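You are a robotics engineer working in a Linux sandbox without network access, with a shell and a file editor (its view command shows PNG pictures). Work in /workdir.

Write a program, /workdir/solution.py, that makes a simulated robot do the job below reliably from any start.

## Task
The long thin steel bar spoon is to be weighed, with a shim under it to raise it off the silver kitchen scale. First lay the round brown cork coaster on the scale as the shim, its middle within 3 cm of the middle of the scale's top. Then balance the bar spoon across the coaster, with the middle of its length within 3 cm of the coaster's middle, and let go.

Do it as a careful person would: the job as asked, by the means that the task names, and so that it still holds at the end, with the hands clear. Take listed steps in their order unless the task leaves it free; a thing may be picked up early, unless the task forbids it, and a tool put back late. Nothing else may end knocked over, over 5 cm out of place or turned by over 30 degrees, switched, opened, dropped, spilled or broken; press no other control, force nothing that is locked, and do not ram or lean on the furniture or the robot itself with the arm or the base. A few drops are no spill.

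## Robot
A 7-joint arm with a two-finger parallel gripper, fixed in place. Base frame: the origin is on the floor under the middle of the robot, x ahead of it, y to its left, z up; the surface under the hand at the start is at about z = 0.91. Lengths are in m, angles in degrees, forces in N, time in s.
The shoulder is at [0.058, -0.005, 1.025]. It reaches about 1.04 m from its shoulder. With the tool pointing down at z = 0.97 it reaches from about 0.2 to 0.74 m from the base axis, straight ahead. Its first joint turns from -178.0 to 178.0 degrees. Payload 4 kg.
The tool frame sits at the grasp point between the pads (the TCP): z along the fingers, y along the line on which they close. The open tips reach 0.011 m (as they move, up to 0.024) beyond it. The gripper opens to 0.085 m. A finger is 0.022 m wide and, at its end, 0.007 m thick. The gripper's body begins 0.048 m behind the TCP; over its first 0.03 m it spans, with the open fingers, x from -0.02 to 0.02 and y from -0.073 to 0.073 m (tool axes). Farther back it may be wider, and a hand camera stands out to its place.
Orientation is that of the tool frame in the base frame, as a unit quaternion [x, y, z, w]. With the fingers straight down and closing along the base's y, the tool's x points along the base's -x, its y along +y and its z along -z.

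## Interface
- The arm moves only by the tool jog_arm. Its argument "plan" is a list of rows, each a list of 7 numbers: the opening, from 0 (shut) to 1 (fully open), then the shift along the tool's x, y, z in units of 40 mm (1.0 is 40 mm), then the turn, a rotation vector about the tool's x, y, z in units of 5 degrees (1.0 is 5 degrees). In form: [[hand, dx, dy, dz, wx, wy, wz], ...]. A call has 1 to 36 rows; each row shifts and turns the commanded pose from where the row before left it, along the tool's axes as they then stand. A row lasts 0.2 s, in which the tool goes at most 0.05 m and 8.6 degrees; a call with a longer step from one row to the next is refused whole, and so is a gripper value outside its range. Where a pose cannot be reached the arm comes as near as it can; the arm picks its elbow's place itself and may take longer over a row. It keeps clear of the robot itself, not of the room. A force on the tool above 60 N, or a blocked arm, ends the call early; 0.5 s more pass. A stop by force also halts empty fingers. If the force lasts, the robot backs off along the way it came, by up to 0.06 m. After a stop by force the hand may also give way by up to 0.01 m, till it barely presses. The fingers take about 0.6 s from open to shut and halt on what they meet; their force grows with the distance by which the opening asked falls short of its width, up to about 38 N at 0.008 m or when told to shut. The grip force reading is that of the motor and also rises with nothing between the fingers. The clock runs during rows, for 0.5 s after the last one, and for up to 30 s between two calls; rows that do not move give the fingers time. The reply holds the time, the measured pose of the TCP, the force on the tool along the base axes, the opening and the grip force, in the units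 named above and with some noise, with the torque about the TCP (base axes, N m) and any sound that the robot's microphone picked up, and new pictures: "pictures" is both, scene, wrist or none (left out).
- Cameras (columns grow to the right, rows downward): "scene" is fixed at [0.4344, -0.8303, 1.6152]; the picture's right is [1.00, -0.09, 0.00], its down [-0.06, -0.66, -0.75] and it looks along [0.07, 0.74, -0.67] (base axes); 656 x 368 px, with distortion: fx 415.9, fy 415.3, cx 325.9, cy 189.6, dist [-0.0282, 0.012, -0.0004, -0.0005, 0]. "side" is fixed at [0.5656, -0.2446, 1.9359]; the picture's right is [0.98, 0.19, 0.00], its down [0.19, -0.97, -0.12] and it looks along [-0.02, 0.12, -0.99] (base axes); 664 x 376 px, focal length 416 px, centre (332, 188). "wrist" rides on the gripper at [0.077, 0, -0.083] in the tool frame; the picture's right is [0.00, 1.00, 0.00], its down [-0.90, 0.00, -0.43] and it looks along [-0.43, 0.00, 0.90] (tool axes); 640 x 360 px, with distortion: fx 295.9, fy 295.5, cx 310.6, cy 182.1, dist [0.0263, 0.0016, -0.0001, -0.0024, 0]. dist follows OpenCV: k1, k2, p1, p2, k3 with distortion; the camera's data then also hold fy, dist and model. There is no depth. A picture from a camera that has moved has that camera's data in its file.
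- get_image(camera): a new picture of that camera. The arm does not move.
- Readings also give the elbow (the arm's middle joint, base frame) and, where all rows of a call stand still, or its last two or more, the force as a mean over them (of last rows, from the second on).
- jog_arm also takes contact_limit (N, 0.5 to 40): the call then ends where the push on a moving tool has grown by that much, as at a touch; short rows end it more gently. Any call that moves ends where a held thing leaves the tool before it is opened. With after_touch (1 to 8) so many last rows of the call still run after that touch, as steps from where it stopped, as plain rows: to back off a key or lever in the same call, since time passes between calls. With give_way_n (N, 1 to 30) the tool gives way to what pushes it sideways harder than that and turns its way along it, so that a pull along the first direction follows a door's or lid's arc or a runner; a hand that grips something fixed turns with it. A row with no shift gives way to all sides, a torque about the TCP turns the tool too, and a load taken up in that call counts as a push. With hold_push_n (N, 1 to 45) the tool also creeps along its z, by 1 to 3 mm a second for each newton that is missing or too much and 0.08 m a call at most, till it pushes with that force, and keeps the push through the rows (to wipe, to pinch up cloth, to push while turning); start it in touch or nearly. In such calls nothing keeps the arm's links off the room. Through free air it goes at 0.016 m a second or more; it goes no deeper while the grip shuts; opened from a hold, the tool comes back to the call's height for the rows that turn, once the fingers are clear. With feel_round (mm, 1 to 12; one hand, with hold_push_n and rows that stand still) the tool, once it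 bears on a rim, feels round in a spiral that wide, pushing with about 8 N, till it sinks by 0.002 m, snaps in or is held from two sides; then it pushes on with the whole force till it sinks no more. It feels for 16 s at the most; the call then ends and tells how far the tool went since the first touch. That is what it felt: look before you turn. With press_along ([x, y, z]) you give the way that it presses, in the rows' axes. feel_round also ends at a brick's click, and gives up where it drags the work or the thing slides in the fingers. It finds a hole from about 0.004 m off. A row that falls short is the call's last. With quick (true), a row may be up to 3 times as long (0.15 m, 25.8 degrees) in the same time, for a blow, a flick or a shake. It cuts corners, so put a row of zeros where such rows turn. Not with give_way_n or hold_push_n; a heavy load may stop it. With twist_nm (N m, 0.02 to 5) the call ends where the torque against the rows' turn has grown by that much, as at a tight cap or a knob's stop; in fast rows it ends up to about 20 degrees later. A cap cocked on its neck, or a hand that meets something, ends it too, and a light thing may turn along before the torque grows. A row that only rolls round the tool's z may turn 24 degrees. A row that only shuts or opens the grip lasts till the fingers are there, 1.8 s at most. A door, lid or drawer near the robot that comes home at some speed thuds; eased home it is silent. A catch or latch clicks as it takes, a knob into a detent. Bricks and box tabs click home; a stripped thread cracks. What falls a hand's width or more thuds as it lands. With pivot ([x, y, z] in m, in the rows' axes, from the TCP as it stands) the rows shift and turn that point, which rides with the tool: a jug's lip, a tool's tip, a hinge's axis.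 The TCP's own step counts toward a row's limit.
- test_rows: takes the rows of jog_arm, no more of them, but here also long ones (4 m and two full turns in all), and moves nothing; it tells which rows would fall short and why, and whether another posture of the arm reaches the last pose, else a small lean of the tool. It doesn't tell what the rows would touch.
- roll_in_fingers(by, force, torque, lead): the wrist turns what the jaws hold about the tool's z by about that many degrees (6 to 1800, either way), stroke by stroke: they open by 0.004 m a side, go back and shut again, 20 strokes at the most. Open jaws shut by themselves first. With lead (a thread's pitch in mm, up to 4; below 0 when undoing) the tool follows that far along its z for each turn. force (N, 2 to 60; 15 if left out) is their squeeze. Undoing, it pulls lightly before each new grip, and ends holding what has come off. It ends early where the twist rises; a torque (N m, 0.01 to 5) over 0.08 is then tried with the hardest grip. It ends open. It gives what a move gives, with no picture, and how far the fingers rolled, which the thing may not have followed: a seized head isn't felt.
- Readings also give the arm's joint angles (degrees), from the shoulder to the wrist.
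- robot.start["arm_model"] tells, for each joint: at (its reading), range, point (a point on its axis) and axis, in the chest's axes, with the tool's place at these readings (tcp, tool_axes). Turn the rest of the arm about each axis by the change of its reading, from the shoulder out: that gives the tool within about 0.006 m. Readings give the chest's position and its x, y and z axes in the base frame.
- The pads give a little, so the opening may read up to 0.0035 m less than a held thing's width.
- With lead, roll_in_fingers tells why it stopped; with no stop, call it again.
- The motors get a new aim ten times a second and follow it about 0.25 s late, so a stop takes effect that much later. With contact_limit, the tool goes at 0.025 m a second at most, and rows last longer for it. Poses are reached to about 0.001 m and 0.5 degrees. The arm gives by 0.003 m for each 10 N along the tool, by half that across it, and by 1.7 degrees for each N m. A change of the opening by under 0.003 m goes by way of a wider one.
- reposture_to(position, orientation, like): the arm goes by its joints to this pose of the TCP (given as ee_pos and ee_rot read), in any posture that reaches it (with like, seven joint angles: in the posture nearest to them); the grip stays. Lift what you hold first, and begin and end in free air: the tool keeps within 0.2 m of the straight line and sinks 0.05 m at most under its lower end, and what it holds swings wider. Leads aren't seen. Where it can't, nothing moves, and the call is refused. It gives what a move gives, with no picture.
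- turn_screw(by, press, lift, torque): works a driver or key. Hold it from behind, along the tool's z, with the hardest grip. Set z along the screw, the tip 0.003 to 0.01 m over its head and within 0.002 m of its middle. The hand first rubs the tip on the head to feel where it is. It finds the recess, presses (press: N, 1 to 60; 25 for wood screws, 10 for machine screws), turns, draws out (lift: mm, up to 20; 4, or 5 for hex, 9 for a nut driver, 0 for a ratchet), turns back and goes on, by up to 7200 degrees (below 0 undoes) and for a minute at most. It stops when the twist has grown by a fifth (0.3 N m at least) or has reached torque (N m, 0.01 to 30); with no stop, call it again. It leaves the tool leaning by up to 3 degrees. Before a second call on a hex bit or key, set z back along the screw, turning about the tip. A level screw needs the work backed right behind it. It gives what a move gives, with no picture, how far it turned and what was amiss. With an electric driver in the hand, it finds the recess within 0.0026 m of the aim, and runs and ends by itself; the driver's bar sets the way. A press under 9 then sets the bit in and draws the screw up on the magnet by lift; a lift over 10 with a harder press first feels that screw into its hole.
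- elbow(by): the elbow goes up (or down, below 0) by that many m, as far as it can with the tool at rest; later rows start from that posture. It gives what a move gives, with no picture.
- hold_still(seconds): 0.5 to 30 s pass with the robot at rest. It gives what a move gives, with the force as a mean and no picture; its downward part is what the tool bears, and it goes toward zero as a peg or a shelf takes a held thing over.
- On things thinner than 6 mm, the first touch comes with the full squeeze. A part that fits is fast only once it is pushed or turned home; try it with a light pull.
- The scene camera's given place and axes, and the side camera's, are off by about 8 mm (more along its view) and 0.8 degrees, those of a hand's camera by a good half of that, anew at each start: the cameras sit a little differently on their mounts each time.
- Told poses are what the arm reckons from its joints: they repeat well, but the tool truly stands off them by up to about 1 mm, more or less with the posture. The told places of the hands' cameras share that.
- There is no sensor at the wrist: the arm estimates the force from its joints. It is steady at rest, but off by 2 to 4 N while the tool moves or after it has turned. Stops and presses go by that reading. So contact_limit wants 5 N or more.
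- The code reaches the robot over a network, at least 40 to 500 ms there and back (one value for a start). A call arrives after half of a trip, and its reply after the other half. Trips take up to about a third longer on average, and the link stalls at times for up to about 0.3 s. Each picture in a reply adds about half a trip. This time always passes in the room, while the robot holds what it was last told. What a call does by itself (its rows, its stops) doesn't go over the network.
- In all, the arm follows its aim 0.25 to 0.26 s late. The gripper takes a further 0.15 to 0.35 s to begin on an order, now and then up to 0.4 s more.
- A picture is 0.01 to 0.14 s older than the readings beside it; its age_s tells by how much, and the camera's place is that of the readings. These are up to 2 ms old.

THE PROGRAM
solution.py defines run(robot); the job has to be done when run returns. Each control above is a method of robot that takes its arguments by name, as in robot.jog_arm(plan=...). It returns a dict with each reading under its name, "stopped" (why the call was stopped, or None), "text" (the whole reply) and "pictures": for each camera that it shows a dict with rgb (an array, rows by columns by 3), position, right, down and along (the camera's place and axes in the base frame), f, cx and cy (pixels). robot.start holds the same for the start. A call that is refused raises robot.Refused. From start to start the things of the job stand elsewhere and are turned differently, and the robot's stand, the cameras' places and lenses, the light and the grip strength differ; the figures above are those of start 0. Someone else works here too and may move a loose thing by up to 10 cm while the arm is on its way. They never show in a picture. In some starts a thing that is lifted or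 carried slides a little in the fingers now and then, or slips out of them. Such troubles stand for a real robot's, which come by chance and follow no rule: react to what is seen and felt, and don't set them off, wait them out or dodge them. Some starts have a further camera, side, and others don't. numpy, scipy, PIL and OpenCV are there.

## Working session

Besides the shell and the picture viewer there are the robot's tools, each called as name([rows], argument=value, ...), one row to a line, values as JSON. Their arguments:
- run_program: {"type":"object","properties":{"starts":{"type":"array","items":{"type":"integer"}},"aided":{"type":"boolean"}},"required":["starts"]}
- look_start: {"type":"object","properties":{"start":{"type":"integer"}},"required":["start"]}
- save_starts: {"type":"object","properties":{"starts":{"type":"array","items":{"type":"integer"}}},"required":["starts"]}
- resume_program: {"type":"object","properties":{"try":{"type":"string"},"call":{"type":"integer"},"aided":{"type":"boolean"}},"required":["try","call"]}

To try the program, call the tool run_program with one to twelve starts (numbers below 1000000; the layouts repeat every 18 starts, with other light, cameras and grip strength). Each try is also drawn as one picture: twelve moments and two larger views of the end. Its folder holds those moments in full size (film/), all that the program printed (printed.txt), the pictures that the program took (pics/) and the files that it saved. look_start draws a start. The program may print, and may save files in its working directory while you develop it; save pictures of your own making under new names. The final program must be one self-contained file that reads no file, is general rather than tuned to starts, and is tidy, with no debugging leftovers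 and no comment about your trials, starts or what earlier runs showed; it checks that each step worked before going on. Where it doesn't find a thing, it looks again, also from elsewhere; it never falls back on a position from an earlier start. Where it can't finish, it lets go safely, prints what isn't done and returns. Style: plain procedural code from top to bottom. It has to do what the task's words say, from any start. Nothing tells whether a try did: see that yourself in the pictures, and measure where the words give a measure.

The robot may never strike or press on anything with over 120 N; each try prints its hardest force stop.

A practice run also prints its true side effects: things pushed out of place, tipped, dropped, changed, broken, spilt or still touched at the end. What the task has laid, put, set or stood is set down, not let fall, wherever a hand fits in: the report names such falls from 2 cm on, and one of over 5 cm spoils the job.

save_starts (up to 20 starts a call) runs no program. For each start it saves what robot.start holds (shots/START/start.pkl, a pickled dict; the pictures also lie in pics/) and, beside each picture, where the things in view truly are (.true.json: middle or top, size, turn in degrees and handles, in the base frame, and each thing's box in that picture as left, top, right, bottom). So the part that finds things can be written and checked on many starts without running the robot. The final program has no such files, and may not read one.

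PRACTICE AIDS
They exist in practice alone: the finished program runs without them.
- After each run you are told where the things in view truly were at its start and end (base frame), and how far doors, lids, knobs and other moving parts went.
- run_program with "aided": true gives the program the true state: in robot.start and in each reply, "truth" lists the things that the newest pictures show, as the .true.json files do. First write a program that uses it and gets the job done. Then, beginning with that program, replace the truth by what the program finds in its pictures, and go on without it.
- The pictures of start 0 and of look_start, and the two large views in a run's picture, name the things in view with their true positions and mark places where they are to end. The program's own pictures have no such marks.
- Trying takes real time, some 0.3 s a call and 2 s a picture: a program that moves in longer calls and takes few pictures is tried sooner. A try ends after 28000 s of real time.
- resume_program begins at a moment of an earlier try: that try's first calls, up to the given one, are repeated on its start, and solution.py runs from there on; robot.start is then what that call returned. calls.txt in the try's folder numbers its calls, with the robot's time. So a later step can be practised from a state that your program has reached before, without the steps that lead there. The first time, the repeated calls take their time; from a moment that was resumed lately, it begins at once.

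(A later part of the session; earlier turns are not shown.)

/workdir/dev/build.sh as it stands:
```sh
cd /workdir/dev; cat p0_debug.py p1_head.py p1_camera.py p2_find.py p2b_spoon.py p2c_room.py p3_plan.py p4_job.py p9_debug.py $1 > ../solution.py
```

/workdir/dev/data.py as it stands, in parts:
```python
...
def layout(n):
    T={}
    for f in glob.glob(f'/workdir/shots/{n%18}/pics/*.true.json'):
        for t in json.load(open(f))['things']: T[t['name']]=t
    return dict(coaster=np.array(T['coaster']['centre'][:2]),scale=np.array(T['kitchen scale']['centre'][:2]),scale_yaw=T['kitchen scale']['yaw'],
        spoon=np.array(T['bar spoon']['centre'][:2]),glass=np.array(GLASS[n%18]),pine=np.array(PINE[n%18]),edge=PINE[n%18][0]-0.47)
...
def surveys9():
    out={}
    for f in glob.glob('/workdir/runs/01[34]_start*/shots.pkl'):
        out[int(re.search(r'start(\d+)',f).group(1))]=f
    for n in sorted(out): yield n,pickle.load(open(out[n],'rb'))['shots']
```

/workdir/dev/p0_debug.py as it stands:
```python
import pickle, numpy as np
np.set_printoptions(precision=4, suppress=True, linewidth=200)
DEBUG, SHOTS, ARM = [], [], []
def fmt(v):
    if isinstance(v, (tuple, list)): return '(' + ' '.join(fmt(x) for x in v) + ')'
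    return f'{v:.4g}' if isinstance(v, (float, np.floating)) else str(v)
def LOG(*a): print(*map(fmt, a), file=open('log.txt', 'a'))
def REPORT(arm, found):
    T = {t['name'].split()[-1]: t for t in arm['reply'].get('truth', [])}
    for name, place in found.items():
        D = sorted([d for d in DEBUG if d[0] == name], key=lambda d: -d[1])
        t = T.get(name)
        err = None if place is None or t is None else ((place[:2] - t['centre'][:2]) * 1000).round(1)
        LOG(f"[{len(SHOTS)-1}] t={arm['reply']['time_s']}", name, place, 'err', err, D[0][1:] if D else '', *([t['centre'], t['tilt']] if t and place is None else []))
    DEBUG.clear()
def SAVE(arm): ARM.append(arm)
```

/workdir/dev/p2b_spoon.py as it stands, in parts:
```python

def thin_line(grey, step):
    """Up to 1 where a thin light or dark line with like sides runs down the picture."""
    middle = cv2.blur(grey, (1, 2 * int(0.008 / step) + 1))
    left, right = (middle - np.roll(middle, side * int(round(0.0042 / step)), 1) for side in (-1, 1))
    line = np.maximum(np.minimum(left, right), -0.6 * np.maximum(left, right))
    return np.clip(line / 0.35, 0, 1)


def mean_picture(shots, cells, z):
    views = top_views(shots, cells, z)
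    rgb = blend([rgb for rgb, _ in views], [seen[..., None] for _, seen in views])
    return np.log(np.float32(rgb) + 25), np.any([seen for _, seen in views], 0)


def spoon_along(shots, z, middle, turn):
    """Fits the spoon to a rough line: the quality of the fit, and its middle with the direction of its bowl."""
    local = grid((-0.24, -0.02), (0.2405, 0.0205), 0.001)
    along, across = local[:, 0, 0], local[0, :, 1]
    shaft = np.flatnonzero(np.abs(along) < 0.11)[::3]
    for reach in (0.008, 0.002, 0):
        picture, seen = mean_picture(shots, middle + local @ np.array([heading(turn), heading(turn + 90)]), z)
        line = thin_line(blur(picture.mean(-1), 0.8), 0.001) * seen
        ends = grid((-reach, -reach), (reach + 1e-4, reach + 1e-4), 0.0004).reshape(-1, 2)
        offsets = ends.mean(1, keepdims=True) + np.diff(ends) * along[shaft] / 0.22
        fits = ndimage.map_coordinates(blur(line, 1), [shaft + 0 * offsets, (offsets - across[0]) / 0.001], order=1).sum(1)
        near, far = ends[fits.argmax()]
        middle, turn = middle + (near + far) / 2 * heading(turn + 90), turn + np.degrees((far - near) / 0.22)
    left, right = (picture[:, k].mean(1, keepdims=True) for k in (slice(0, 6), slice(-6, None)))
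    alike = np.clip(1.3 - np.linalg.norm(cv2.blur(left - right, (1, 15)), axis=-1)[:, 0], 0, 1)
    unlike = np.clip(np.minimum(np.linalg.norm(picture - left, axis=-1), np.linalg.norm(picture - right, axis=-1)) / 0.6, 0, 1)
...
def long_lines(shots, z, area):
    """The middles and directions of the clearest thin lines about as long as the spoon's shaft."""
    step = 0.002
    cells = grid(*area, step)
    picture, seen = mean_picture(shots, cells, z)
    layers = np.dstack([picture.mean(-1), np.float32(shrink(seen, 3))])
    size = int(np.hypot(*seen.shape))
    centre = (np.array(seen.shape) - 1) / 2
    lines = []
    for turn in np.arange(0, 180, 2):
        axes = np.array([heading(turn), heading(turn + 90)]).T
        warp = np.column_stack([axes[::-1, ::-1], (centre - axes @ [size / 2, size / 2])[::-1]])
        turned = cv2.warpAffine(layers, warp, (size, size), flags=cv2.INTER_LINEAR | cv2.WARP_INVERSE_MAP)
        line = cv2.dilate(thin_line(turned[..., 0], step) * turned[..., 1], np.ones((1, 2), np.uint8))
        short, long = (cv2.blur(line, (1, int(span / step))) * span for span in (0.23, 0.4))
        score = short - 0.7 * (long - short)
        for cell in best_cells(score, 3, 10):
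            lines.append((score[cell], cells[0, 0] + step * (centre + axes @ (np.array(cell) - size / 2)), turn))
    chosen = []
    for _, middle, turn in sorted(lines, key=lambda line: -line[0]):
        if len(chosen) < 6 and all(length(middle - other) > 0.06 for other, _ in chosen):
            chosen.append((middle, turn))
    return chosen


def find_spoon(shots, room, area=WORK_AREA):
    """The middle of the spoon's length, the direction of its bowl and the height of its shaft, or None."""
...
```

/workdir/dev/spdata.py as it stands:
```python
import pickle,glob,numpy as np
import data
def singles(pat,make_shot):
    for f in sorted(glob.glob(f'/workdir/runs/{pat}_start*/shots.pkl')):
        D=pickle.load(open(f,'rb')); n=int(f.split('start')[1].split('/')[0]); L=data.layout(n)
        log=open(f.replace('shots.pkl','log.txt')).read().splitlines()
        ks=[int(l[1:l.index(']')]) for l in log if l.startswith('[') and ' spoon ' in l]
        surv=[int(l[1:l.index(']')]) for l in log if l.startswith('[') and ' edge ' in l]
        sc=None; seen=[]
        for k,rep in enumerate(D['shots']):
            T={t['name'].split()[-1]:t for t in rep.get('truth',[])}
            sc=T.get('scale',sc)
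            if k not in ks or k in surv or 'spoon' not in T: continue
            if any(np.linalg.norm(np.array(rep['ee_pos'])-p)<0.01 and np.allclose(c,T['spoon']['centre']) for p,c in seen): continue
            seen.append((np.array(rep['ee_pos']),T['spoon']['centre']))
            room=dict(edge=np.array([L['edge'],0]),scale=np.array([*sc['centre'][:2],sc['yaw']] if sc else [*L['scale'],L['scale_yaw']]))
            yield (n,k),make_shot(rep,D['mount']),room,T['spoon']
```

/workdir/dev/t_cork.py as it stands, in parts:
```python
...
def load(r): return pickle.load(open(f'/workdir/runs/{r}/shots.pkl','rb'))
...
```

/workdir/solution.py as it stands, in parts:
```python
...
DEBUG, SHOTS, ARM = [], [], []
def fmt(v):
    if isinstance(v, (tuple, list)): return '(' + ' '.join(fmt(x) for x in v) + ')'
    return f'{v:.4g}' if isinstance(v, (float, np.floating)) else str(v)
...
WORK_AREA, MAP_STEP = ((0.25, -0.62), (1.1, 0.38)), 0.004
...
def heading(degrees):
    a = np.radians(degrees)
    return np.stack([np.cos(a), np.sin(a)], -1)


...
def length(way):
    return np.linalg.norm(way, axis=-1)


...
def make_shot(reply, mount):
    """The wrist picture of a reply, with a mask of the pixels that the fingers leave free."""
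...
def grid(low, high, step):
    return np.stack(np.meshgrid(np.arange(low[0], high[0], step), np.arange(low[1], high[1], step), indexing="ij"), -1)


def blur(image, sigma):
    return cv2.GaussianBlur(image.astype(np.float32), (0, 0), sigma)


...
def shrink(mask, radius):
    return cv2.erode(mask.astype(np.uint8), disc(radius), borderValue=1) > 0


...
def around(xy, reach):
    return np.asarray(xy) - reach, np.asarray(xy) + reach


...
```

View /tmp/m.png

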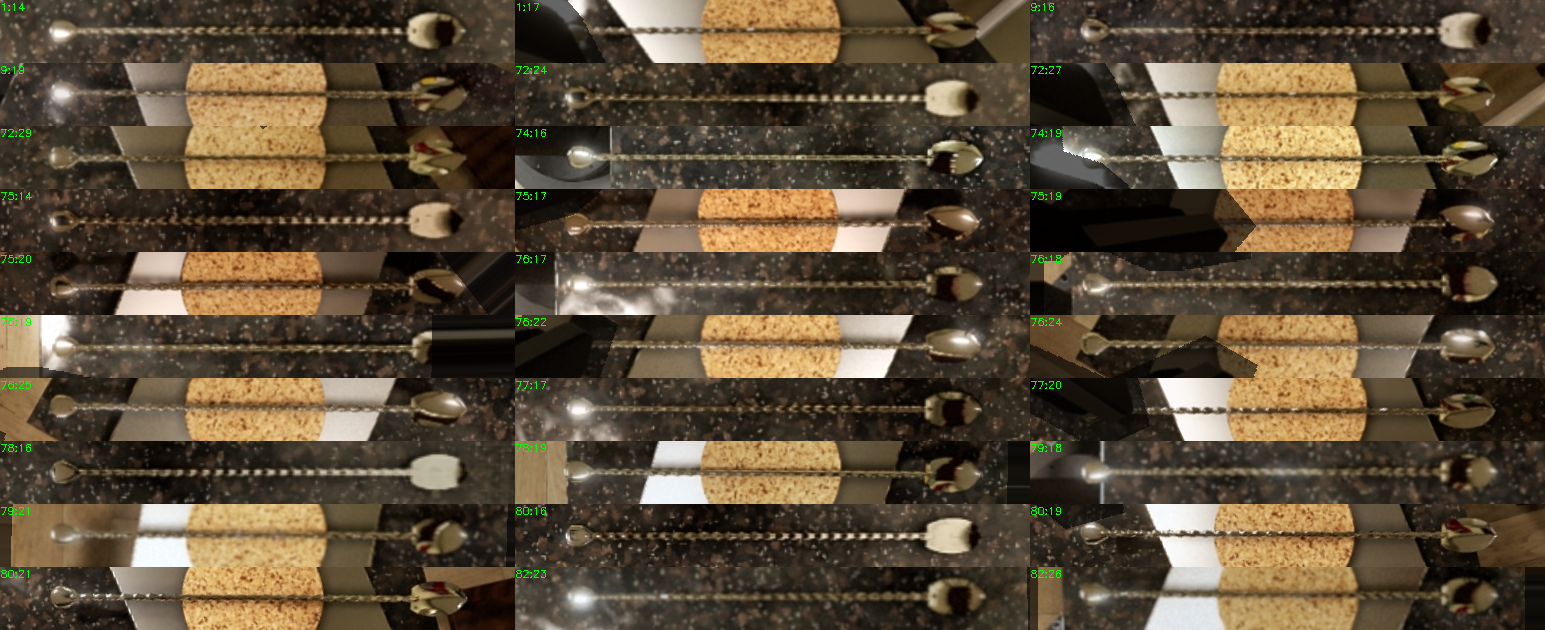

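```bash
cd /workdir/dev && cp p2b_spoon.py p2b_spoon_v1.py && python - <<'E'
s=open('p2b_spoon.py').read()
a=s.index('def thin_line'); b=s.index('def mean_picture')
s=s[:a]+'''def thin_line(picture, step):
    """Up to 1 where a thin line runs down the picture that is unlike both its sides, in colour or in grain."""
    grey, span, side = picture.mean(-1), 2 * int(0.008 / step) + 1, int(round(0.0048 / step))
    grain = np.abs(grey - cv2.blur(grey, (1, span // 2 | 1)))
    middle = cv2.blur(np.dstack([picture / np.sqrt(np.float32(3)), 2 * grain]), (1, span))
    left, right = middle - np.roll(middle, side, 1), middle - np.roll(middle, -side, 1)
    line = np.sqrt(np.maximum(np.minimum((left * right).sum(-1), np.minimum((left ** 2).sum(-1), (right ** 2).sum(-1))), 0))
    clutter = np.minimum(*(np.roll(cv2.blur(line, (side, 2 * span)), way * int(2.4 * side), 1) for way in (1, -1)))
    return np.clip((line - clutter) / (0.12 + 2 * clutter), 0, 1)


'''+s[b:]
s=s.replace("line = thin_line(blur(picture.mean(-1), 0.8), 0.001) * seen","line = thin_line(blur(picture, 0.8), 0.001) * seen")
s=s.replace("layers = np.dstack([picture.mean(-1), np.float32(shrink(seen, 3))])","layers = np.dstack([picture, np.float32(shrink(seen, 3))])")
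s=s.replace("thin_line(turned[..., 0], step) * turned[..., 1]","thin_line(turned[..., :3], step) * turned[..., 3]")
open('p2b_spoon.py','w').write(s)
E
sh build.sh; cat > t_sp2.py <<'E'
exec(open('/workdir/solution.py').read())
import spdata,sys,data,time
def show(tag,f,true,t0):
    D=sorted([d for d in DEBUG if d[0]=='spoon'],key=lambda d:-d[1]); DEBUG.clear()
    good=[d for d in D if length(d[2][:2]-true[:2])<0.012 and abs(d[3]-true[2])<0.007]; bad=[d for d in D if length(d[2][:2]-true[:2])>0.05]
    print(fmt(tag),round(true[2],3),None if f is None else ((f[:2]-true[:2])*1000).round(0),fmt(good[0][1:2]+good[0][4:]) if good else '-','| false',fmt(bad[0][1:2]+bad[0][4:]) if bad else '-',round(time.time()-t0),flush=True)
if 's' in sys.argv[1]:
  mounts=pickle.load(open('mounts.pkl','rb'))
  for n,reps in data.surveys9():
    L=data.layout(n); shots=[make_shot(r,mounts[n]) for r in reps[:9]]
    room=dict(edge=np.array([L['edge'],0]),scale=np.array([*L['scale'],L['scale_yaw']]))
    t0=time.time(); show(n,find_spoon(shots,room),np.array([*L['spoon'],0.914]),t0)
else:
  for tag,sh,room,t in spdata.singles(sys.argv[2],make_shot):
    true=np.array(t['centre']); t0=time.time()
    show(tag,find_spoon([sh],room,around(true[:2],0.27)),true,t0)
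E
export OMP_NUM_THREADS=1; (python t_sp2.py s > /tmp/a.txt 2>&1 &  python t_sp2.py r '01[67]' > /tmp/b.txt 2>&1; wait); cat /tmp/a.txt /tmp/b.txt
```

```text
36 0.914 [3. 0.] (0.59 0.99 0.45 0.58) | false (0.19 0.43 0.15 0.35) 27
37 0.914 [-0.  2.] (0.69 0.98 0.14 0.56) | false (0.25 0.82 0.32 0.18) 25
38 0.914 [ 0. -1.] (0.73 0.98 0.19 0.63) | false (0.19 0.92 1 0.26) 26
39 0.914 [-1.  2.] (0.7 0.99 0.17 0.57) | false (0.37 0.85 0.18 0.28) 25
40 0.914 [-4.  1.] (0.53 0.99 0.53 0.53) | false (0.18 0.85 1 0.3) 25
41 0.914 [1. 3.] (0.56 0.93 0.06 0.42) | false (0.38 0.86 0.06 0.26) 26
42 0.914 [-3. -1.] (0.65 0.97 0.26 0.57) | false (0.18 0.75 1 0.5) 27
43 0.914 [-0.  1.] (0.59 0.99 0.24 0.47) | false (0.25 0.73 0.41 0.27) 27
44 0.914 [ 2. -0.] (0.49 0.99 0.49 0.46) | false (0.27 0.8 0.04 0.15) 26
45 0.914 [-3. -1.] (0.44 0.96 0.73 0.54) | false (0.38 0.83 0.07 0.28) 24
46 0.914 [-2.  1.] (0.48 0.96 0.39 0.42) | false (0.14 0.99 1 0.08) 22
47 0.914 [-2.  2.] (0.7 1 0.16 0.57) | false (0.23 0.67 0.14 0.18) 22
48 0.914 [0. 0.] (0.31 0.96 0.56 0.25) | false (0.17 0.87 1 0.26) 23
49 0.914 [0. 1.] (0.35 0.97 0.79 0.4) | false (0.3 0.54 0.01 0.35) 23
50 0.914 [-2.  2.] (0.78 0.95 0.08 0.66) | false (0.14 0.75 1 0.35) 23
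51 0.914 [-1.  2.] (0.36 0.99 0.7 0.36) | false (0.26 0.81 0.04 0.13) 23
52 0.914 [3. 1.] (0.51 0.99 0.37 0.43) | false (0.17 0.84 1 0.31) 22
53 0.914 [1. 1.] (0.61 1 0.53 0.63) | false (0.29 0.6 0.24 0.4) 23
54 0.914 [-2. -1.] (0.49 0.94 0.33 0.43) | false (0.19 0.44 0.16 0.31) 23
61 0.914 [-3.  0.] (0.67 1 0.23 0.57) | false (0.41 0.93 0.17 0.29) 25
63 0.914 [-3. -0.] (0.53 0.97 0.45 0.51) | false (0.44 0.77 0.02 0.38) 24
68 0.914 [-2.  0.] (0.73 0.95 0.16 0.63) | false (0.18 0.49 0 0.17) 23
69 0.914 [-0.  0.] (0.49 0.99 0.59 0.5) | false (0.21 0.76 0.09 0.09) 22
71 0.914 [-1.  1.] (0.66 0.99 0.43 0.65) | false (0.55 0.95 0.14 0.43) 22
(1 14) 0.914 [-2. -1.] (0.78 0.98 0.2 0.69) | false (0.15 0.43 0.07 0.17) 9
(1 17) 0.936 [ 6. -9.] (0.5 0.84 0.08 0.43) | false (0.23 0.45 0.09 0.38) 9
(9 16) 0.914 [-1. -1.] (0.37 0.87 0.73 0.53) | false (0.22 0.49 0.03 0.25) 9
(9 19) 0.936 [ 84. -50.] (0.24 0.89 0.9 0.34) | false (0.37 0.67 0.01 0.36) 9
(72 24) 0.914 [0. 2.] (0.48 0.94 0.52 0.5) | false (0.26 0.66 0.03 0.21) 8
(72 27) 0.936 [ 6. -8.] (0.34 0.86 0.31 0.28) | false (0.19 0.55 0.11 0.19) 9
(72 29) 0.936 [-1.  2.] (0.29 0.83 0.81 0.48) | false (0.24 0.49 0 0.29) 9
(74 16) 0.914 [ 2. -0.] (0.53 0.91 0.32 0.5) | false (0.2 0.68 0.24 0.16) 8
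(74 19) 0.936 [ 4. -3.] (0.44 0.83 0.19 0.39) | false (0.19 0.35 0 0.34) 8
(75 14) 0.914 [-2. -0.] (0.52 0.93 0.32 0.49) | false (0.29 0.8 0.16 0.2) 9
(75 17) 0.936 [-1.  0.] (0.34 0.79 0.44 0.39) | false (0.24 0.66 0.31 0.29) 8
(75 19) 0.936 [1. 1.] (0.3 0.81 0.15 0.2) | false (0.26 0.56 0 0.27) 8
(75 20) 0.936 [-2. -2.] (0.46 0.77 0.2 0.49) | false (0.16 0.47 0 0.15) 8
(76 17) 0.914 None (0.25 0.73 0.51 0.32) | false (0.2 0.55 0.23 0.26) 8
(76 18) 0.914 [131.  82.] - | false (0.48 0.82 0 0.39) 8
(76 19) 0.914 [-1.  1.] (0.63 0.95 0.05 0.48) | false (0.23 0.53 0 0.24) 8
(76 22) 0.936 [20. 28.] - | false (0.15 0.36 0.02 0.23) 8
(76 24) 0.936 [ 1. -4.] (0.4 0.6 0.02 0.48) | false (0.21 0.61 0.21 0.21) 8
(76 25) 0.936 [4. 1.] (0.35 0.74 0.34 0.41) | false (0.15 0.4 0.1 0.23) 9
(77 17) 0.914 [ 6. -1.] (0.45 0.9 0.22 0.37) | false (0.33 0.85 0.16 0.23) 9
(77 20) 0.936 [-3.  9.] (0.37 0.84 0.24 0.32) | false (0.22 0.55 0 0.19) 9
(78 16) 0.914 [-1.  0.] (0.55 0.92 0.51 0.62) | false (0.32 0.72 0.19 0.31) 8
(78 19) 0.936 [ 2. -1.] (0.5 0.83 0.15 0.47) | false (0.21 0.43 0 0.29) 9
(79 18) 0.914 [-1. -0.] (0.49 1 0.55 0.48) | false (0.27 0.57 0 0.26) 9
(79 21) 0.936 [ 1. -1.] (0.45 0.91 0.5 0.48) | false (0.22 0.52 0 0.23) 8
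(80 16) 0.914 [-2.  0.] (0.38 0.85 0.51 0.45) | false (0.22 0.7 0.34 0.22) 8
(80 19) 0.936 None (0.18 0.81 0.98 0.36) | false (0.22 0.44 0 0.3) 8
(80 21) 0.936 [ 0. -1.] (0.34 0.87 0.48 0.34) | false (0.12 0.36 0 0.14) 8
(82 23) 0.914 [-0. -1.] (0.63 0.92 0.24 0.59) | false (0.26 0.63 0.21 0.29) 8
(82 26) 0.936 [-0. -3.] (0.4 0.85 0.41 0.42) | false (0.24 0.44 0 0.34) 8
```

```bash
cd /workdir/dev && cp p2b_spoon_v1.py p2b_spoon.py && sed -i 's/-0.6 \* np.maximum(left, right)/-0.9 * np.maximum(left, right)/' p2b_spoon.py && sh build.sh && cat > t_cache.py <<'E'
exec(open('/workdir/solution.py').read())
import spdata,sys,data
local = grid((-0.24, -0.02), (0.2405, 0.0205), 0.001)
def strips(shots,true,area):
    out=[]
    for z in (0.913,0.925,0.937):
        for line in long_lines(shots,z,area):
            q,sp=spoon_along(shots,z,*line)
            q,sp=spoon_along(shots,z,sp[:2],sp[2]) if q>0.1 else (q,sp)
            pic,seen=mean_picture(shots,sp[:2]+local@np.array([heading(sp[2]),heading(sp[2]+90)]),z)
            out.append((z,sp,np.float16(pic),seen))
    return out
C=[]
if 's' in sys.argv[1]:
  mounts=pickle.load(open('mounts.pkl','rb'))
  for n,reps in data.surveys9():
    L=data.layout(n); shots=[make_shot(r,mounts[n]) for r in reps[:9]]
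    true=np.array([*L['spoon'],0.914,0]); C.append((n,true,strips(shots,true,WORK_AREA)))
else:
  for tag,sh,room,t in spdata.singles(sys.argv[2],make_shot):
    true=np.array([*t['centre'],t['yaw']]); C.append((tag,true,strips([sh],true,around(true[:2],0.27))))
pickle.dump(C,open(f'cache_{sys.argv[1]}.pkl','wb'))
E
export OMP_NUM_THREADS=1; (python t_cache.py s &  python t_cache.py r '01[67]'; wait)
cat > t_feat.py <<'E'
exec(open('/workdir/solution.py').read())
import sys
local = grid((-0.24, -0.02), (0.2405, 0.0205), 0.001)
along, across = local[:, 0, 0], local[0, :, 1]
exec(open(sys.argv[1]).read())
for name in 'sr':
    T=[];F=[];E=[]
    for tag,true,S in pickle.load(open(f'cache_{name}.pkl','rb')):
        t=(0,);f=(0,);e=99
        for z,sp,pic,seen in S:
            r=score(np.float32(pic),seen); mid=sp[:2]+r[1]*heading(sp[2]); d=length(mid-true[:2])
            online=abs((sp[:2]-true[:2])@heading(true[3]+90))<0.03 and abs((sp[2]-true[3]+90)%180-90)<8 and d<0.05
            if online and abs(z-true[2])<0.007 and r[0]>t[0]: t=r; e=d
            if not online and r[0]>f[0]: f=r
        T.append(t[0]);F.append(f[0]);E.append(e)
        if len(sys.argv)>2: print(fmt(tag),round(e*1000),np.round(t,2),np.round(f,2))
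    print(name,'true',np.sort(T)[:9].round(2),'med',np.median(T).round(2),'\n  false',np.sort(F)[::-1][:6].round(2),'err',(np.sort(E)[::-1][:7]*1000).round())
E
cat > sc1.py <<'E'
def score(picture,seen):
    line = thin_line(blur(picture.mean(-1), 0.8), 0.001) * seen
    left, right = (picture[:, k].mean(1, keepdims=True) for k in (slice(0, 6), slice(-6, None)))
    alike = np.clip(1.3 - np.linalg.norm(cv2.blur(left - right, (1, 15)), axis=-1)[:, 0], 0, 1)
    unlike = np.clip(np.minimum(np.linalg.norm(picture - left, axis=-1), np.linalg.norm(picture - right, axis=-1)) / 0.6, 0, 1)
    knob, bowl = (unlike[:, (np.abs(across) > a) & (np.abs(across) < b)].mean(1) for a, b in ((0.0035, 0.0065), (0.0045, 0.0105)))
    line, shown = line[:, np.abs(across) < 0.0015].max(1), seen[:, len(across) // 2]
    def stretch(profile, way, low, high):
        kernel = 1.0 * ((way * along >= low) & (way * along <= high))
        return np.correlate(profile * shown, kernel, "same") / np.maximum(np.correlate(shown, kernel, "same"), kernel.sum() / 2)
    best=(-1,)
    for way in (1, -1):
        shaft = stretch(line * alike, way, -0.12, 0.1)
        beyond = stretch(line, way, -0.175, -0.15) + stretch(line, way, 0.15, 0.175)
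        ends = (stretch(knob, way, -0.142, -0.13) + 2 * stretch(bowl, way, 0.11, 0.14)
                - stretch(knob, way, -0.124, -0.105) / 2 - stretch(knob, way, -0.165, -0.148) / 2
                - stretch(bowl, way, 0.085, 0.104) - stretch(bowl, way, 0.15, 0.168)) / 3
        quality = np.maximum(shaft - beyond / 2, 0) * (ends + 0.2)
        k = quality.argmax()
        if quality[k]>best[0]: best=(quality[k],along[k],shaft[k],beyond[k],ends[k])
    return best
E
cat > sc2.py <<'E'
def ellipse_kernel(way):
    pts=[]
    K=np.zeros(local.shape[:2],np.complex64)
    for cx,a,b in ((0.124,0.021,0.0135),(-0.1365,0.0085,0.0085)):
        d=(local-[way*cx,0])/[a,b]; n=d/[a,b]
        dist=(length(d)-1)*length(d)/np.maximum(length(n),1e-6)
        w=np.exp(-(dist/0.001)**2/2)*(length(d)>0.5)*((np.abs(local[...,1])>0.004)|(np.abs(local[...,0])>abs(cx)))
        K+=w*np.exp(2j*np.arctan2(n[...,1],n[...,0]))
    return K
KS={w:ellipse_kernel(w) for w in (1,-1)}
from scipy.signal import fftconvolve
def score(picture,seen):
    line = thin_line(blur(picture.mean(-1), 0.8), 0.001) * seen
    left, right = (picture[:, k].mean(1, keepdims=True) for k in (slice(SIDE, SIDE+5), slice(-SIDE-5, 41-SIDE)))
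    alike = np.clip(1.3 - np.linalg.norm(cv2.blur(left - right, (1, 15)), axis=-1)[:, 0], 0, 1)
    g=np.gradient(blur(picture,0.8),axis=(0,1)); g=((g[0]+1j*g[1])**2).mean(-1)
    g=g/(np.abs(g)+EPS**2)*seen
    line, shown = line[:, np.abs(across) < 0.0015].max(1), seen[:, len(across) // 2]
    def stretch(profile, way, low, high):
        kernel = 1.0 * ((way * along >= low) & (way * along <= high))
        return np.correlate(profile * shown, kernel, "same") / np.maximum(np.correlate(shown, kernel, "same"), kernel.sum() / 2)
    best=(-1,)
    for way in (1, -1):
        K=KS[way][::-1]
        ends=fftconvolve(g,K.conj(),'same',axes=0).real.sum(1)/np.maximum(fftconvolve(1.0*seen,np.abs(K),'same',axes=0).sum(1),0.7*np.abs(K).sum())
        shaft = stretch(line * alike, way, -0.12, 0.1)
        beyond = stretch(line, way, -0.175, -0.15) + stretch(line, way, 0.15, 0.175)
        quality = np.maximum(shaft - beyond / 2, 0) * ends
        k = quality.argmax()
        if quality[k]>best[0]: best=(quality[k],along[k],shaft[k],beyond[k],ends[k])
    return best
SIDE=7;EPS=0.05
E
python t_feat.py sc1.py; python t_feat.py sc2.py v
```

```text
s true [0.4  0.49 0.5  0.5  0.56 0.57 0.57 0.59 0.63] med 0.66 
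  false [0.22 0.2  0.19 0.17 0.16 0.15] err [6. 6. 3. 3. 3. 3. 3.]
r true [0.23 0.26 0.27 0.29 0.29 0.3  0.33 0.34 0.35] med 0.41 
  false [0.32 0.29 0.27 0.24 0.22 0.21] err [34. 27.  6.  5.  5.  3.  3.]
36 2 [0.41 0.   0.99 0.21 0.47] [ 0.05 -0.01  0.39  0.15  0.14]
37 2 [0.53 0.   0.97 0.16 0.6 ] [ 0.04 -0.06  0.25  0.04  0.16]
38 1 [0.51 0.   0.96 0.09 0.56] [ 0.11 -0.1   0.48  0.01  0.24]
39 2 [0.58 0.   0.98 0.12 0.63] [0.07 0.01 0.38 0.1  0.21]
40 2 [0.44 0.   0.97 0.33 0.55] [ 0.04 -0.11  0.36  0.04  0.13]
41 3 [0.52 0.   0.98 0.05 0.54] [ 0.03 -0.03  0.24  0.04  0.14]
42 2 [0.56 0.   0.96 0.17 0.64] [ 0.06 -0.11  0.29  0.14  0.26]
43 2 [0.39 0.   0.98 0.08 0.41] [ 0.11 -0.03  0.57  0.    0.19]
44 3 [0.46 0.   0.99 0.16 0.51] [ 0.09 -0.02  0.57  0.    0.16]
45 1 [0.52 0.   0.97 0.21 0.6 ] [ 0.04 -0.01  0.41  0.18  0.13]
46 1 [0.48 0.   0.94 0.1  0.54] [0.12 0.   0.55 0.   0.21]
47 2 [0.61 0.   0.99 0.06 0.64] [0.05 0.   0.4  0.   0.13]
48 0 [0.52 0.01 0.96 0.19 0.6 ] [0.06 0.03 0.47 0.18 0.16]
49 1 [0.47 0.   0.96 0.2  0.54] [ 0.11 -0.    0.57  0.01  0.19]
50 2 [0.57 0.   0.98 0.03 0.59] [ 0.02 -0.03  0.1   0.01  0.2 ]
51 2 [0.35 0.   0.98 0.21 0.4 ] [ 0.11 -0.02  0.5   0.25  0.3 ]
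52 2 [0.51 0.   0.98 0.17 0.57] [0.04 0.22 0.39 0.4  0.21]
53 1 [0.56 0.   0.97 0.2  0.64] [ 0.04 -0.03  0.37  0.13  0.13]
54 1 [0.29 0.   0.99 0.24 0.33] [ 0.08 -0.03  0.46  0.01  0.17]
61 1 [0.44 0.   0.99 0.09 0.47] [0.12 0.01 0.6  0.   0.2 ]
63 1 [0.54 0.01 0.98 0.15 0.61] [0.08 0.01 0.42 0.   0.19]
68 1 [0.53 0.   0.99 0.08 0.56] [ 0.04 -0.    0.22  0.01  0.18]
69 2 [0.39 0.   0.99 0.18 0.43] [ 0.05 -0.09  0.42  0.13  0.14]
71 2 [0.51 0.   0.96 0.17 0.58] [ 0.05 -0.01  0.45  0.07  0.12]
s true [0.29 0.35 0.39 0.39 0.41 0.44 0.44 0.46 0.47] med 0.51 
  false [0.12 0.12 0.11 0.11 0.11 0.11] err [3. 3. 2. 2. 2. 2. 2.]
(1 14) 1 [0.53 0.   0.97 0.19 0.6 ] [0.03 0.02 0.23 0.11 0.18]
(1 17) 2 [0.36 0.01 0.76 0.01 0.48] [ 0.04 -0.01  0.24  0.05  0.17]
(9 16) 1 [0.44 0.   0.97 0.3  0.54] [0.07 0.12 0.23 0.   0.3 ]
(9 19) 1 [0.31 0.   0.73 0.26 0.52] [0.05 0.02 0.36 0.02 0.15]
(72 24) 3 [0.41 0.   0.97 0.33 0.52] [0.1  0.09 0.45 0.11 0.26]
(72 27) 1 [0.37 0.04 0.83 0.01 0.45] [ 0.07 -0.    0.39  0.05  0.2 ]
(72 29) 1 [ 0.23 -0.    0.7   0.3   0.41] [ 0.05 -0.03  0.22  0.03  0.25]
(74 16) 2 [0.45 0.   0.95 0.24 0.54] [ 0.12 -0.06  0.56  0.25  0.28]
(74 19) 2 [ 0.27 -0.    0.81  0.23  0.38] [0.07 0.01 0.43 0.05 0.18]
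(75 14) 1 [0.45 0.   0.94 0.2  0.54] [0.04 0.02 0.41 0.07 0.11]
(75 17) 1 [0.17 0.   0.72 0.11 0.26] [ 0.02 -0.02  0.18  0.    0.1 ]
(75 19) 8 [ 0.12 -0.01  0.66  0.26  0.22] [0.04 0.01 0.27 0.   0.16]
(75 20) 4 [0.16 0.01 0.79 0.04 0.21] [ 0.   -0.13  0.02  0.    0.18]
(76 17) 2 [0.27 0.   0.77 0.35 0.46] [0.15 0.05 0.53 0.1  0.31]
(76 18) 2 [0.35 0.   0.79 0.32 0.55] [0.07 0.01 0.29 0.01 0.23]
(76 19) 2 [0.22 0.   0.99 0.01 0.22] [0.12 0.   0.34 0.06 0.39]
(76 22) 4 [0.25 0.03 0.69 0.1  0.39] [0.03 0.03 0.31 0.02 0.12]
(76 24) 4 [0.14 0.01 0.54 0.14 0.3 ] [0.11 0.   0.28 0.05 0.42]
(76 25) 3 [0.23 0.   0.69 0.26 0.41] [0.06 0.08 0.32 0.09 0.21]
(77 17) 1 [ 0.49 -0.    0.91  0.13  0.58] [0.09 0.2  0.42 0.   0.22]
(77 20) 1 [0.36 0.   0.75 0.23 0.57] [0.05 0.01 0.27 0.14 0.25]
(78 16) 0 [0.48 0.   0.98 0.28 0.58] [0.07 0.08 0.36 0.09 0.22]
(78 19) 1 [ 0.24 -0.    0.76  0.1   0.34] [0.06 0.01 0.32 0.04 0.21]
(79 18) 1 [0.33 0.   0.98 0.29 0.39] [ 0.05 -0.01  0.3   0.    0.16]
(79 21) 1 [ 0.24 -0.    0.79  0.18  0.34] [0.08 0.02 0.53 0.   0.16]
(80 16) 1 [0.47 0.   0.95 0.19 0.55] [0.09 0.04 0.48 0.13 0.21]
(80 19) 1 [0.23 0.   0.73 0.44 0.44] [ 0.02 -0.08  0.22  0.09  0.13]
(80 21) 1 [0.3  0.   0.79 0.19 0.43] [0.03 0.05 0.18 0.03 0.16]
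(82 23) 3 [0.53 0.   0.94 0.17 0.62] [ 0.11 -0.01  0.6   0.01  0.18]
(82 26) 3 [0.33 0.   0.72 0.15 0.51] [0.06 0.05 0.28 0.01 0.2 ]
r true [0.12 0.14 0.16 0.17 0.22 0.23 0.23 0.23 0.24] med 0.32 
  false [0.15 0.12 0.12 0.11 0.11 0.1 ] err [8. 4. 4. 4. 3. 3. 3.]
```

```bash
cd /workdir/dev && cat > t_shape.py <<'E'
exec(open('/workdir/solution.py').read())
local = grid((-0.24, -0.02), (0.2405, 0.0205), 0.001)
along, across = local[:, 0, 0], local[0, :, 1]
exec(open('sc2.py').read())
out=[]
for name,raised in (('s',0),('r',0),('r',1)):
    G=0;n=0
    for tag,true,S in pickle.load(open(f'cache_{name}.pkl','rb')):
        if (true[2]>0.92)!=raised: continue
        for z,sp,pic,seen in S:
            if abs(z-true[2])<0.007 and length(sp[:2]-true[:2])<0.012 and abs((sp[2]-true[3]+180)%360-180)<5:
                pic=np.float32(pic); r=score(pic,seen)
                g=np.gradient(blur(pic,0.7),axis=(0,1)); g=np.abs(((g[0]+1j*g[1])**2).mean(-1)); g=g/(g+0.05**2)*seen
                G=G+np.roll(g,-int(round(r[1]*1000)),0); n+=1; break
    G=G/n; im=np.vstack([G[80:125],G[330:400]]).T
    out.append(im)
K=np.abs(KS[1]); out.append(np.vstack([K[80:125],K[330:400]]).T)
cv2.imwrite('/tmp/m.png',cv2.resize(np.vstack(out)*255,None,fx=5,fy=5,interpolation=cv2.INTER_NEAREST))
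E
python t_shape.py
```

```text
[ WARN:0@1.173] global loadsave.cpp:1063 imwrite_ Unsupported depth image for selected encoder is fallbacked to CV_8U.
```

View /tmp/m.png

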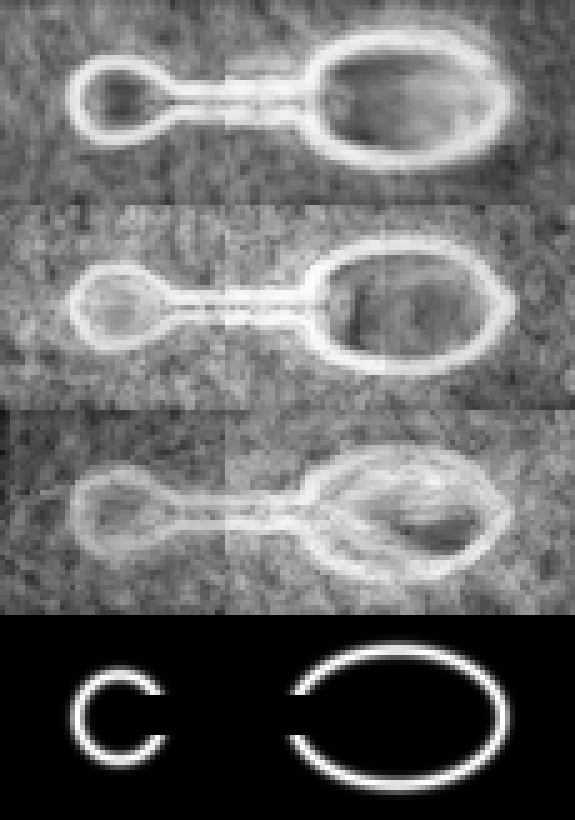

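```bash
cd /workdir/dev && cat > t_par.py <<'E'
exec(open('/workdir/solution.py').read())
from scipy.signal import fftconvolve
local = grid((-0.24, -0.02), (0.2405, 0.0205), 0.001)
along, across = local[:, 0, 0], local[0, :, 1]
CC={n:pickle.load(open(f'cache_{n}.pkl','rb')) for n in 'sr'}
def kern(way,P):
    K=np.zeros(local.shape[:2],np.complex64)
    for cx,a,b in ((0.1255,0.02,P['bw']),(-0.1365,0.0085,0.008)):
        d=(local-[way*cx,0])/[a,b]; n=d/[a,b]
        dist=(length(d)-1)*b
        w=np.exp(-(dist/P['w'])**2/2)*((np.abs(local[...,1])>0.004)|(np.abs(local[...,0])>abs(cx)))
        K+=w*np.exp(2j*np.arctan2(n[...,1],n[...,0]))
    return K[::-1]
def score(picture,seen,P,KS):
    line = thin_line(blur(picture.mean(-1), 0.8), 0.001) * seen
    S=P['side']
    left, right = (picture[:, k].mean(1, keepdims=True) for k in (slice(S, S+5), slice(-S-5, 41-S)))
    alike = np.clip(P['al'] - np.linalg.norm(cv2.blur(left - right, (1, 15)), axis=-1)[:, 0], 0, 1)
    g=np.gradient(blur(picture,P['bl']),axis=(0,1)); g=((g[0]+1j*g[1])**2).mean(-1)
    g=g/(np.abs(g)+P['eps']**2)*seen
    line, shown = line[:, np.abs(across) < 0.0015].max(1), seen[:, len(across) // 2]
    def stretch(profile, way, low, high):
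        kernel = 1.0 * ((way * along >= low) & (way * along <= high))
        return np.correlate(profile * shown, kernel, "same") / np.maximum(np.correlate(shown, kernel, "same"), kernel.sum() / 2)
    best=(-1,)
    for way in (1, -1):
        K=KS[way]
        ends=fftconvolve(g,K.conj(),'same',axes=0).real.sum(1)/np.maximum(fftconvolve(1.0*seen,np.abs(K),'same',axes=0).sum(1),P['least']*np.abs(K).sum())
        shaft = stretch(line * alike, way, -0.12, 0.1)
        beyond = stretch(line, way, -0.175, -0.15) + stretch(line, way, 0.15, 0.175)
        quality = np.maximum(shaft - P['bey']*beyond, 0) * ends
        k = quality.argmax()
        if quality[k]>best[0]: best=(quality[k],along[k],shaft[k],beyond[k],ends[k])
    return best
def ev(P):
    KS={w:kern(w,P) for w in (1,-1)}; T=[];F=[];E=[]
    for name in 'sr':
      for tag,true,S in CC[name]:
        t=0;f=0;e=99
        for z,sp,pic,seen in S:
            r=score(np.float32(pic),seen,P,KS); mid=sp[:2]+r[1]*heading(sp[2]); d=length(mid-true[:2])
            online=abs((sp[:2]-true[:2])@heading(true[3]+90))<0.03 and abs((sp[2]-true[3]+90)%180-90)<8 and d<0.05
            if online and abs(z-true[2])<0.007 and r[0]>t: t=r[0]; e=d
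            if not online: f=max(f,r[0])
        T.append(t);F.append(f);E.append(e)
    T=np.sort(T);F=np.sort(F)[::-1]
    return f"ratio {T[:8].mean()/F[:5].mean():.2f} true {T[:6].round(2)} false {F[:4].round(2)} err {(np.sort(E)[::-1][:3]*1000).round()}"
import sys
P0=dict(bw=0.0127,w=0.001,side=7,al=1.3,bl=0.8,eps=0.05,least=0.7,bey=0.5); P0.update(eval(sys.argv[2]))
for ch in eval(sys.argv[1]): print(ch,ev({**P0,**ch}),flush=True)
E
export OMP_NUM_THREADS=1; (python t_par.py "[{},dict(bw=0.012),dict(w=0.0015),dict(w=0.0007),dict(side=2),dict(side=10),dict(al=1.0),dict(al=1.6)]" {} > /tmp/a.txt & python t_par.py "[dict(bl=0.5),dict(bl=1.1),dict(eps=0.025),dict(eps=0.1),dict(least=0.85),dict(least=1),dict(bey=0.25),dict(bey=0.75)]" {} > /tmp/b.txt; wait); cat /tmp/a.txt /tmp/b.txt
```

```text
{} ratio 1.71 true [0.12 0.16 0.19 0.21 0.24 0.24] false [0.15 0.13 0.11 0.11] err [7. 4. 3.]
{'bw': 0.012} ratio 1.70 true [0.14 0.17 0.19 0.19 0.23 0.24] false [0.15 0.13 0.11 0.11] err [5. 4. 3.]
{'w': 0.0015} ratio 1.59 true [0.11 0.15 0.16 0.17 0.18 0.19] false [0.14 0.12 0.1  0.09] err [6. 4. 3.]
{'w': 0.0007} ratio 1.79 true [0.13 0.16 0.21 0.24 0.25 0.26] false [0.15 0.13 0.12 0.12] err [13.  4.  3.]
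{'side': 2} ratio 1.93 true [0.11 0.12 0.17 0.2  0.22 0.23] false [0.1  0.1  0.1  0.09] err [7. 4. 3.]
{'side': 10} ratio 1.16 true [0.12 0.17 0.19 0.21 0.24 0.24] false [0.26 0.23 0.17 0.13] err [7. 4. 3.]
{'al': 1.0} ratio 2.00 true [0.09 0.13 0.15 0.17 0.19 0.2 ] false [0.1  0.08 0.08 0.08] err [13.  4.  3.]
{'al': 1.6} ratio 1.37 true [0.12 0.16 0.19 0.22 0.24 0.25] false [0.22 0.2  0.13 0.12] err [7. 4. 3.]
{'bl': 0.5} ratio 1.71 true [0.12 0.15 0.17 0.19 0.22 0.23] false [0.15 0.11 0.11 0.1 ] err [13.  4.  3.]
{'bl': 1.1} ratio 1.71 true [0.12 0.16 0.21 0.23 0.23 0.25] false [0.15 0.13 0.11 0.11] err [8. 4. 3.]
{'eps': 0.025} ratio 1.67 true [0.14 0.18 0.21 0.23 0.25 0.26] false [0.17 0.13 0.13 0.13] err [8. 4. 3.]
{'eps': 0.1} ratio 1.72 true [0.09 0.13 0.15 0.17 0.19 0.19] false [0.12 0.1  0.09 0.09] err [8. 4. 3.]
{'least': 0.85} ratio 1.77 true [0.1  0.16 0.19 0.2  0.21 0.22] false [0.13 0.11 0.11 0.1 ] err [7. 4. 3.]
{'least': 1} ratio 1.76 true [0.08 0.16 0.17 0.18 0.19 0.2 ] false [0.11 0.11 0.1  0.1 ] err [7. 4. 3.]
{'bey': 0.25} ratio 1.73 true [0.13 0.17 0.19 0.24 0.24 0.25] false [0.16 0.14 0.11 0.11] err [8. 4. 3.]
{'bey': 0.75} ratio 1.65 true [0.11 0.15 0.18 0.18 0.19 0.21] false [0.14 0.11 0.11 0.11] err [13.  4.  3.]
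```

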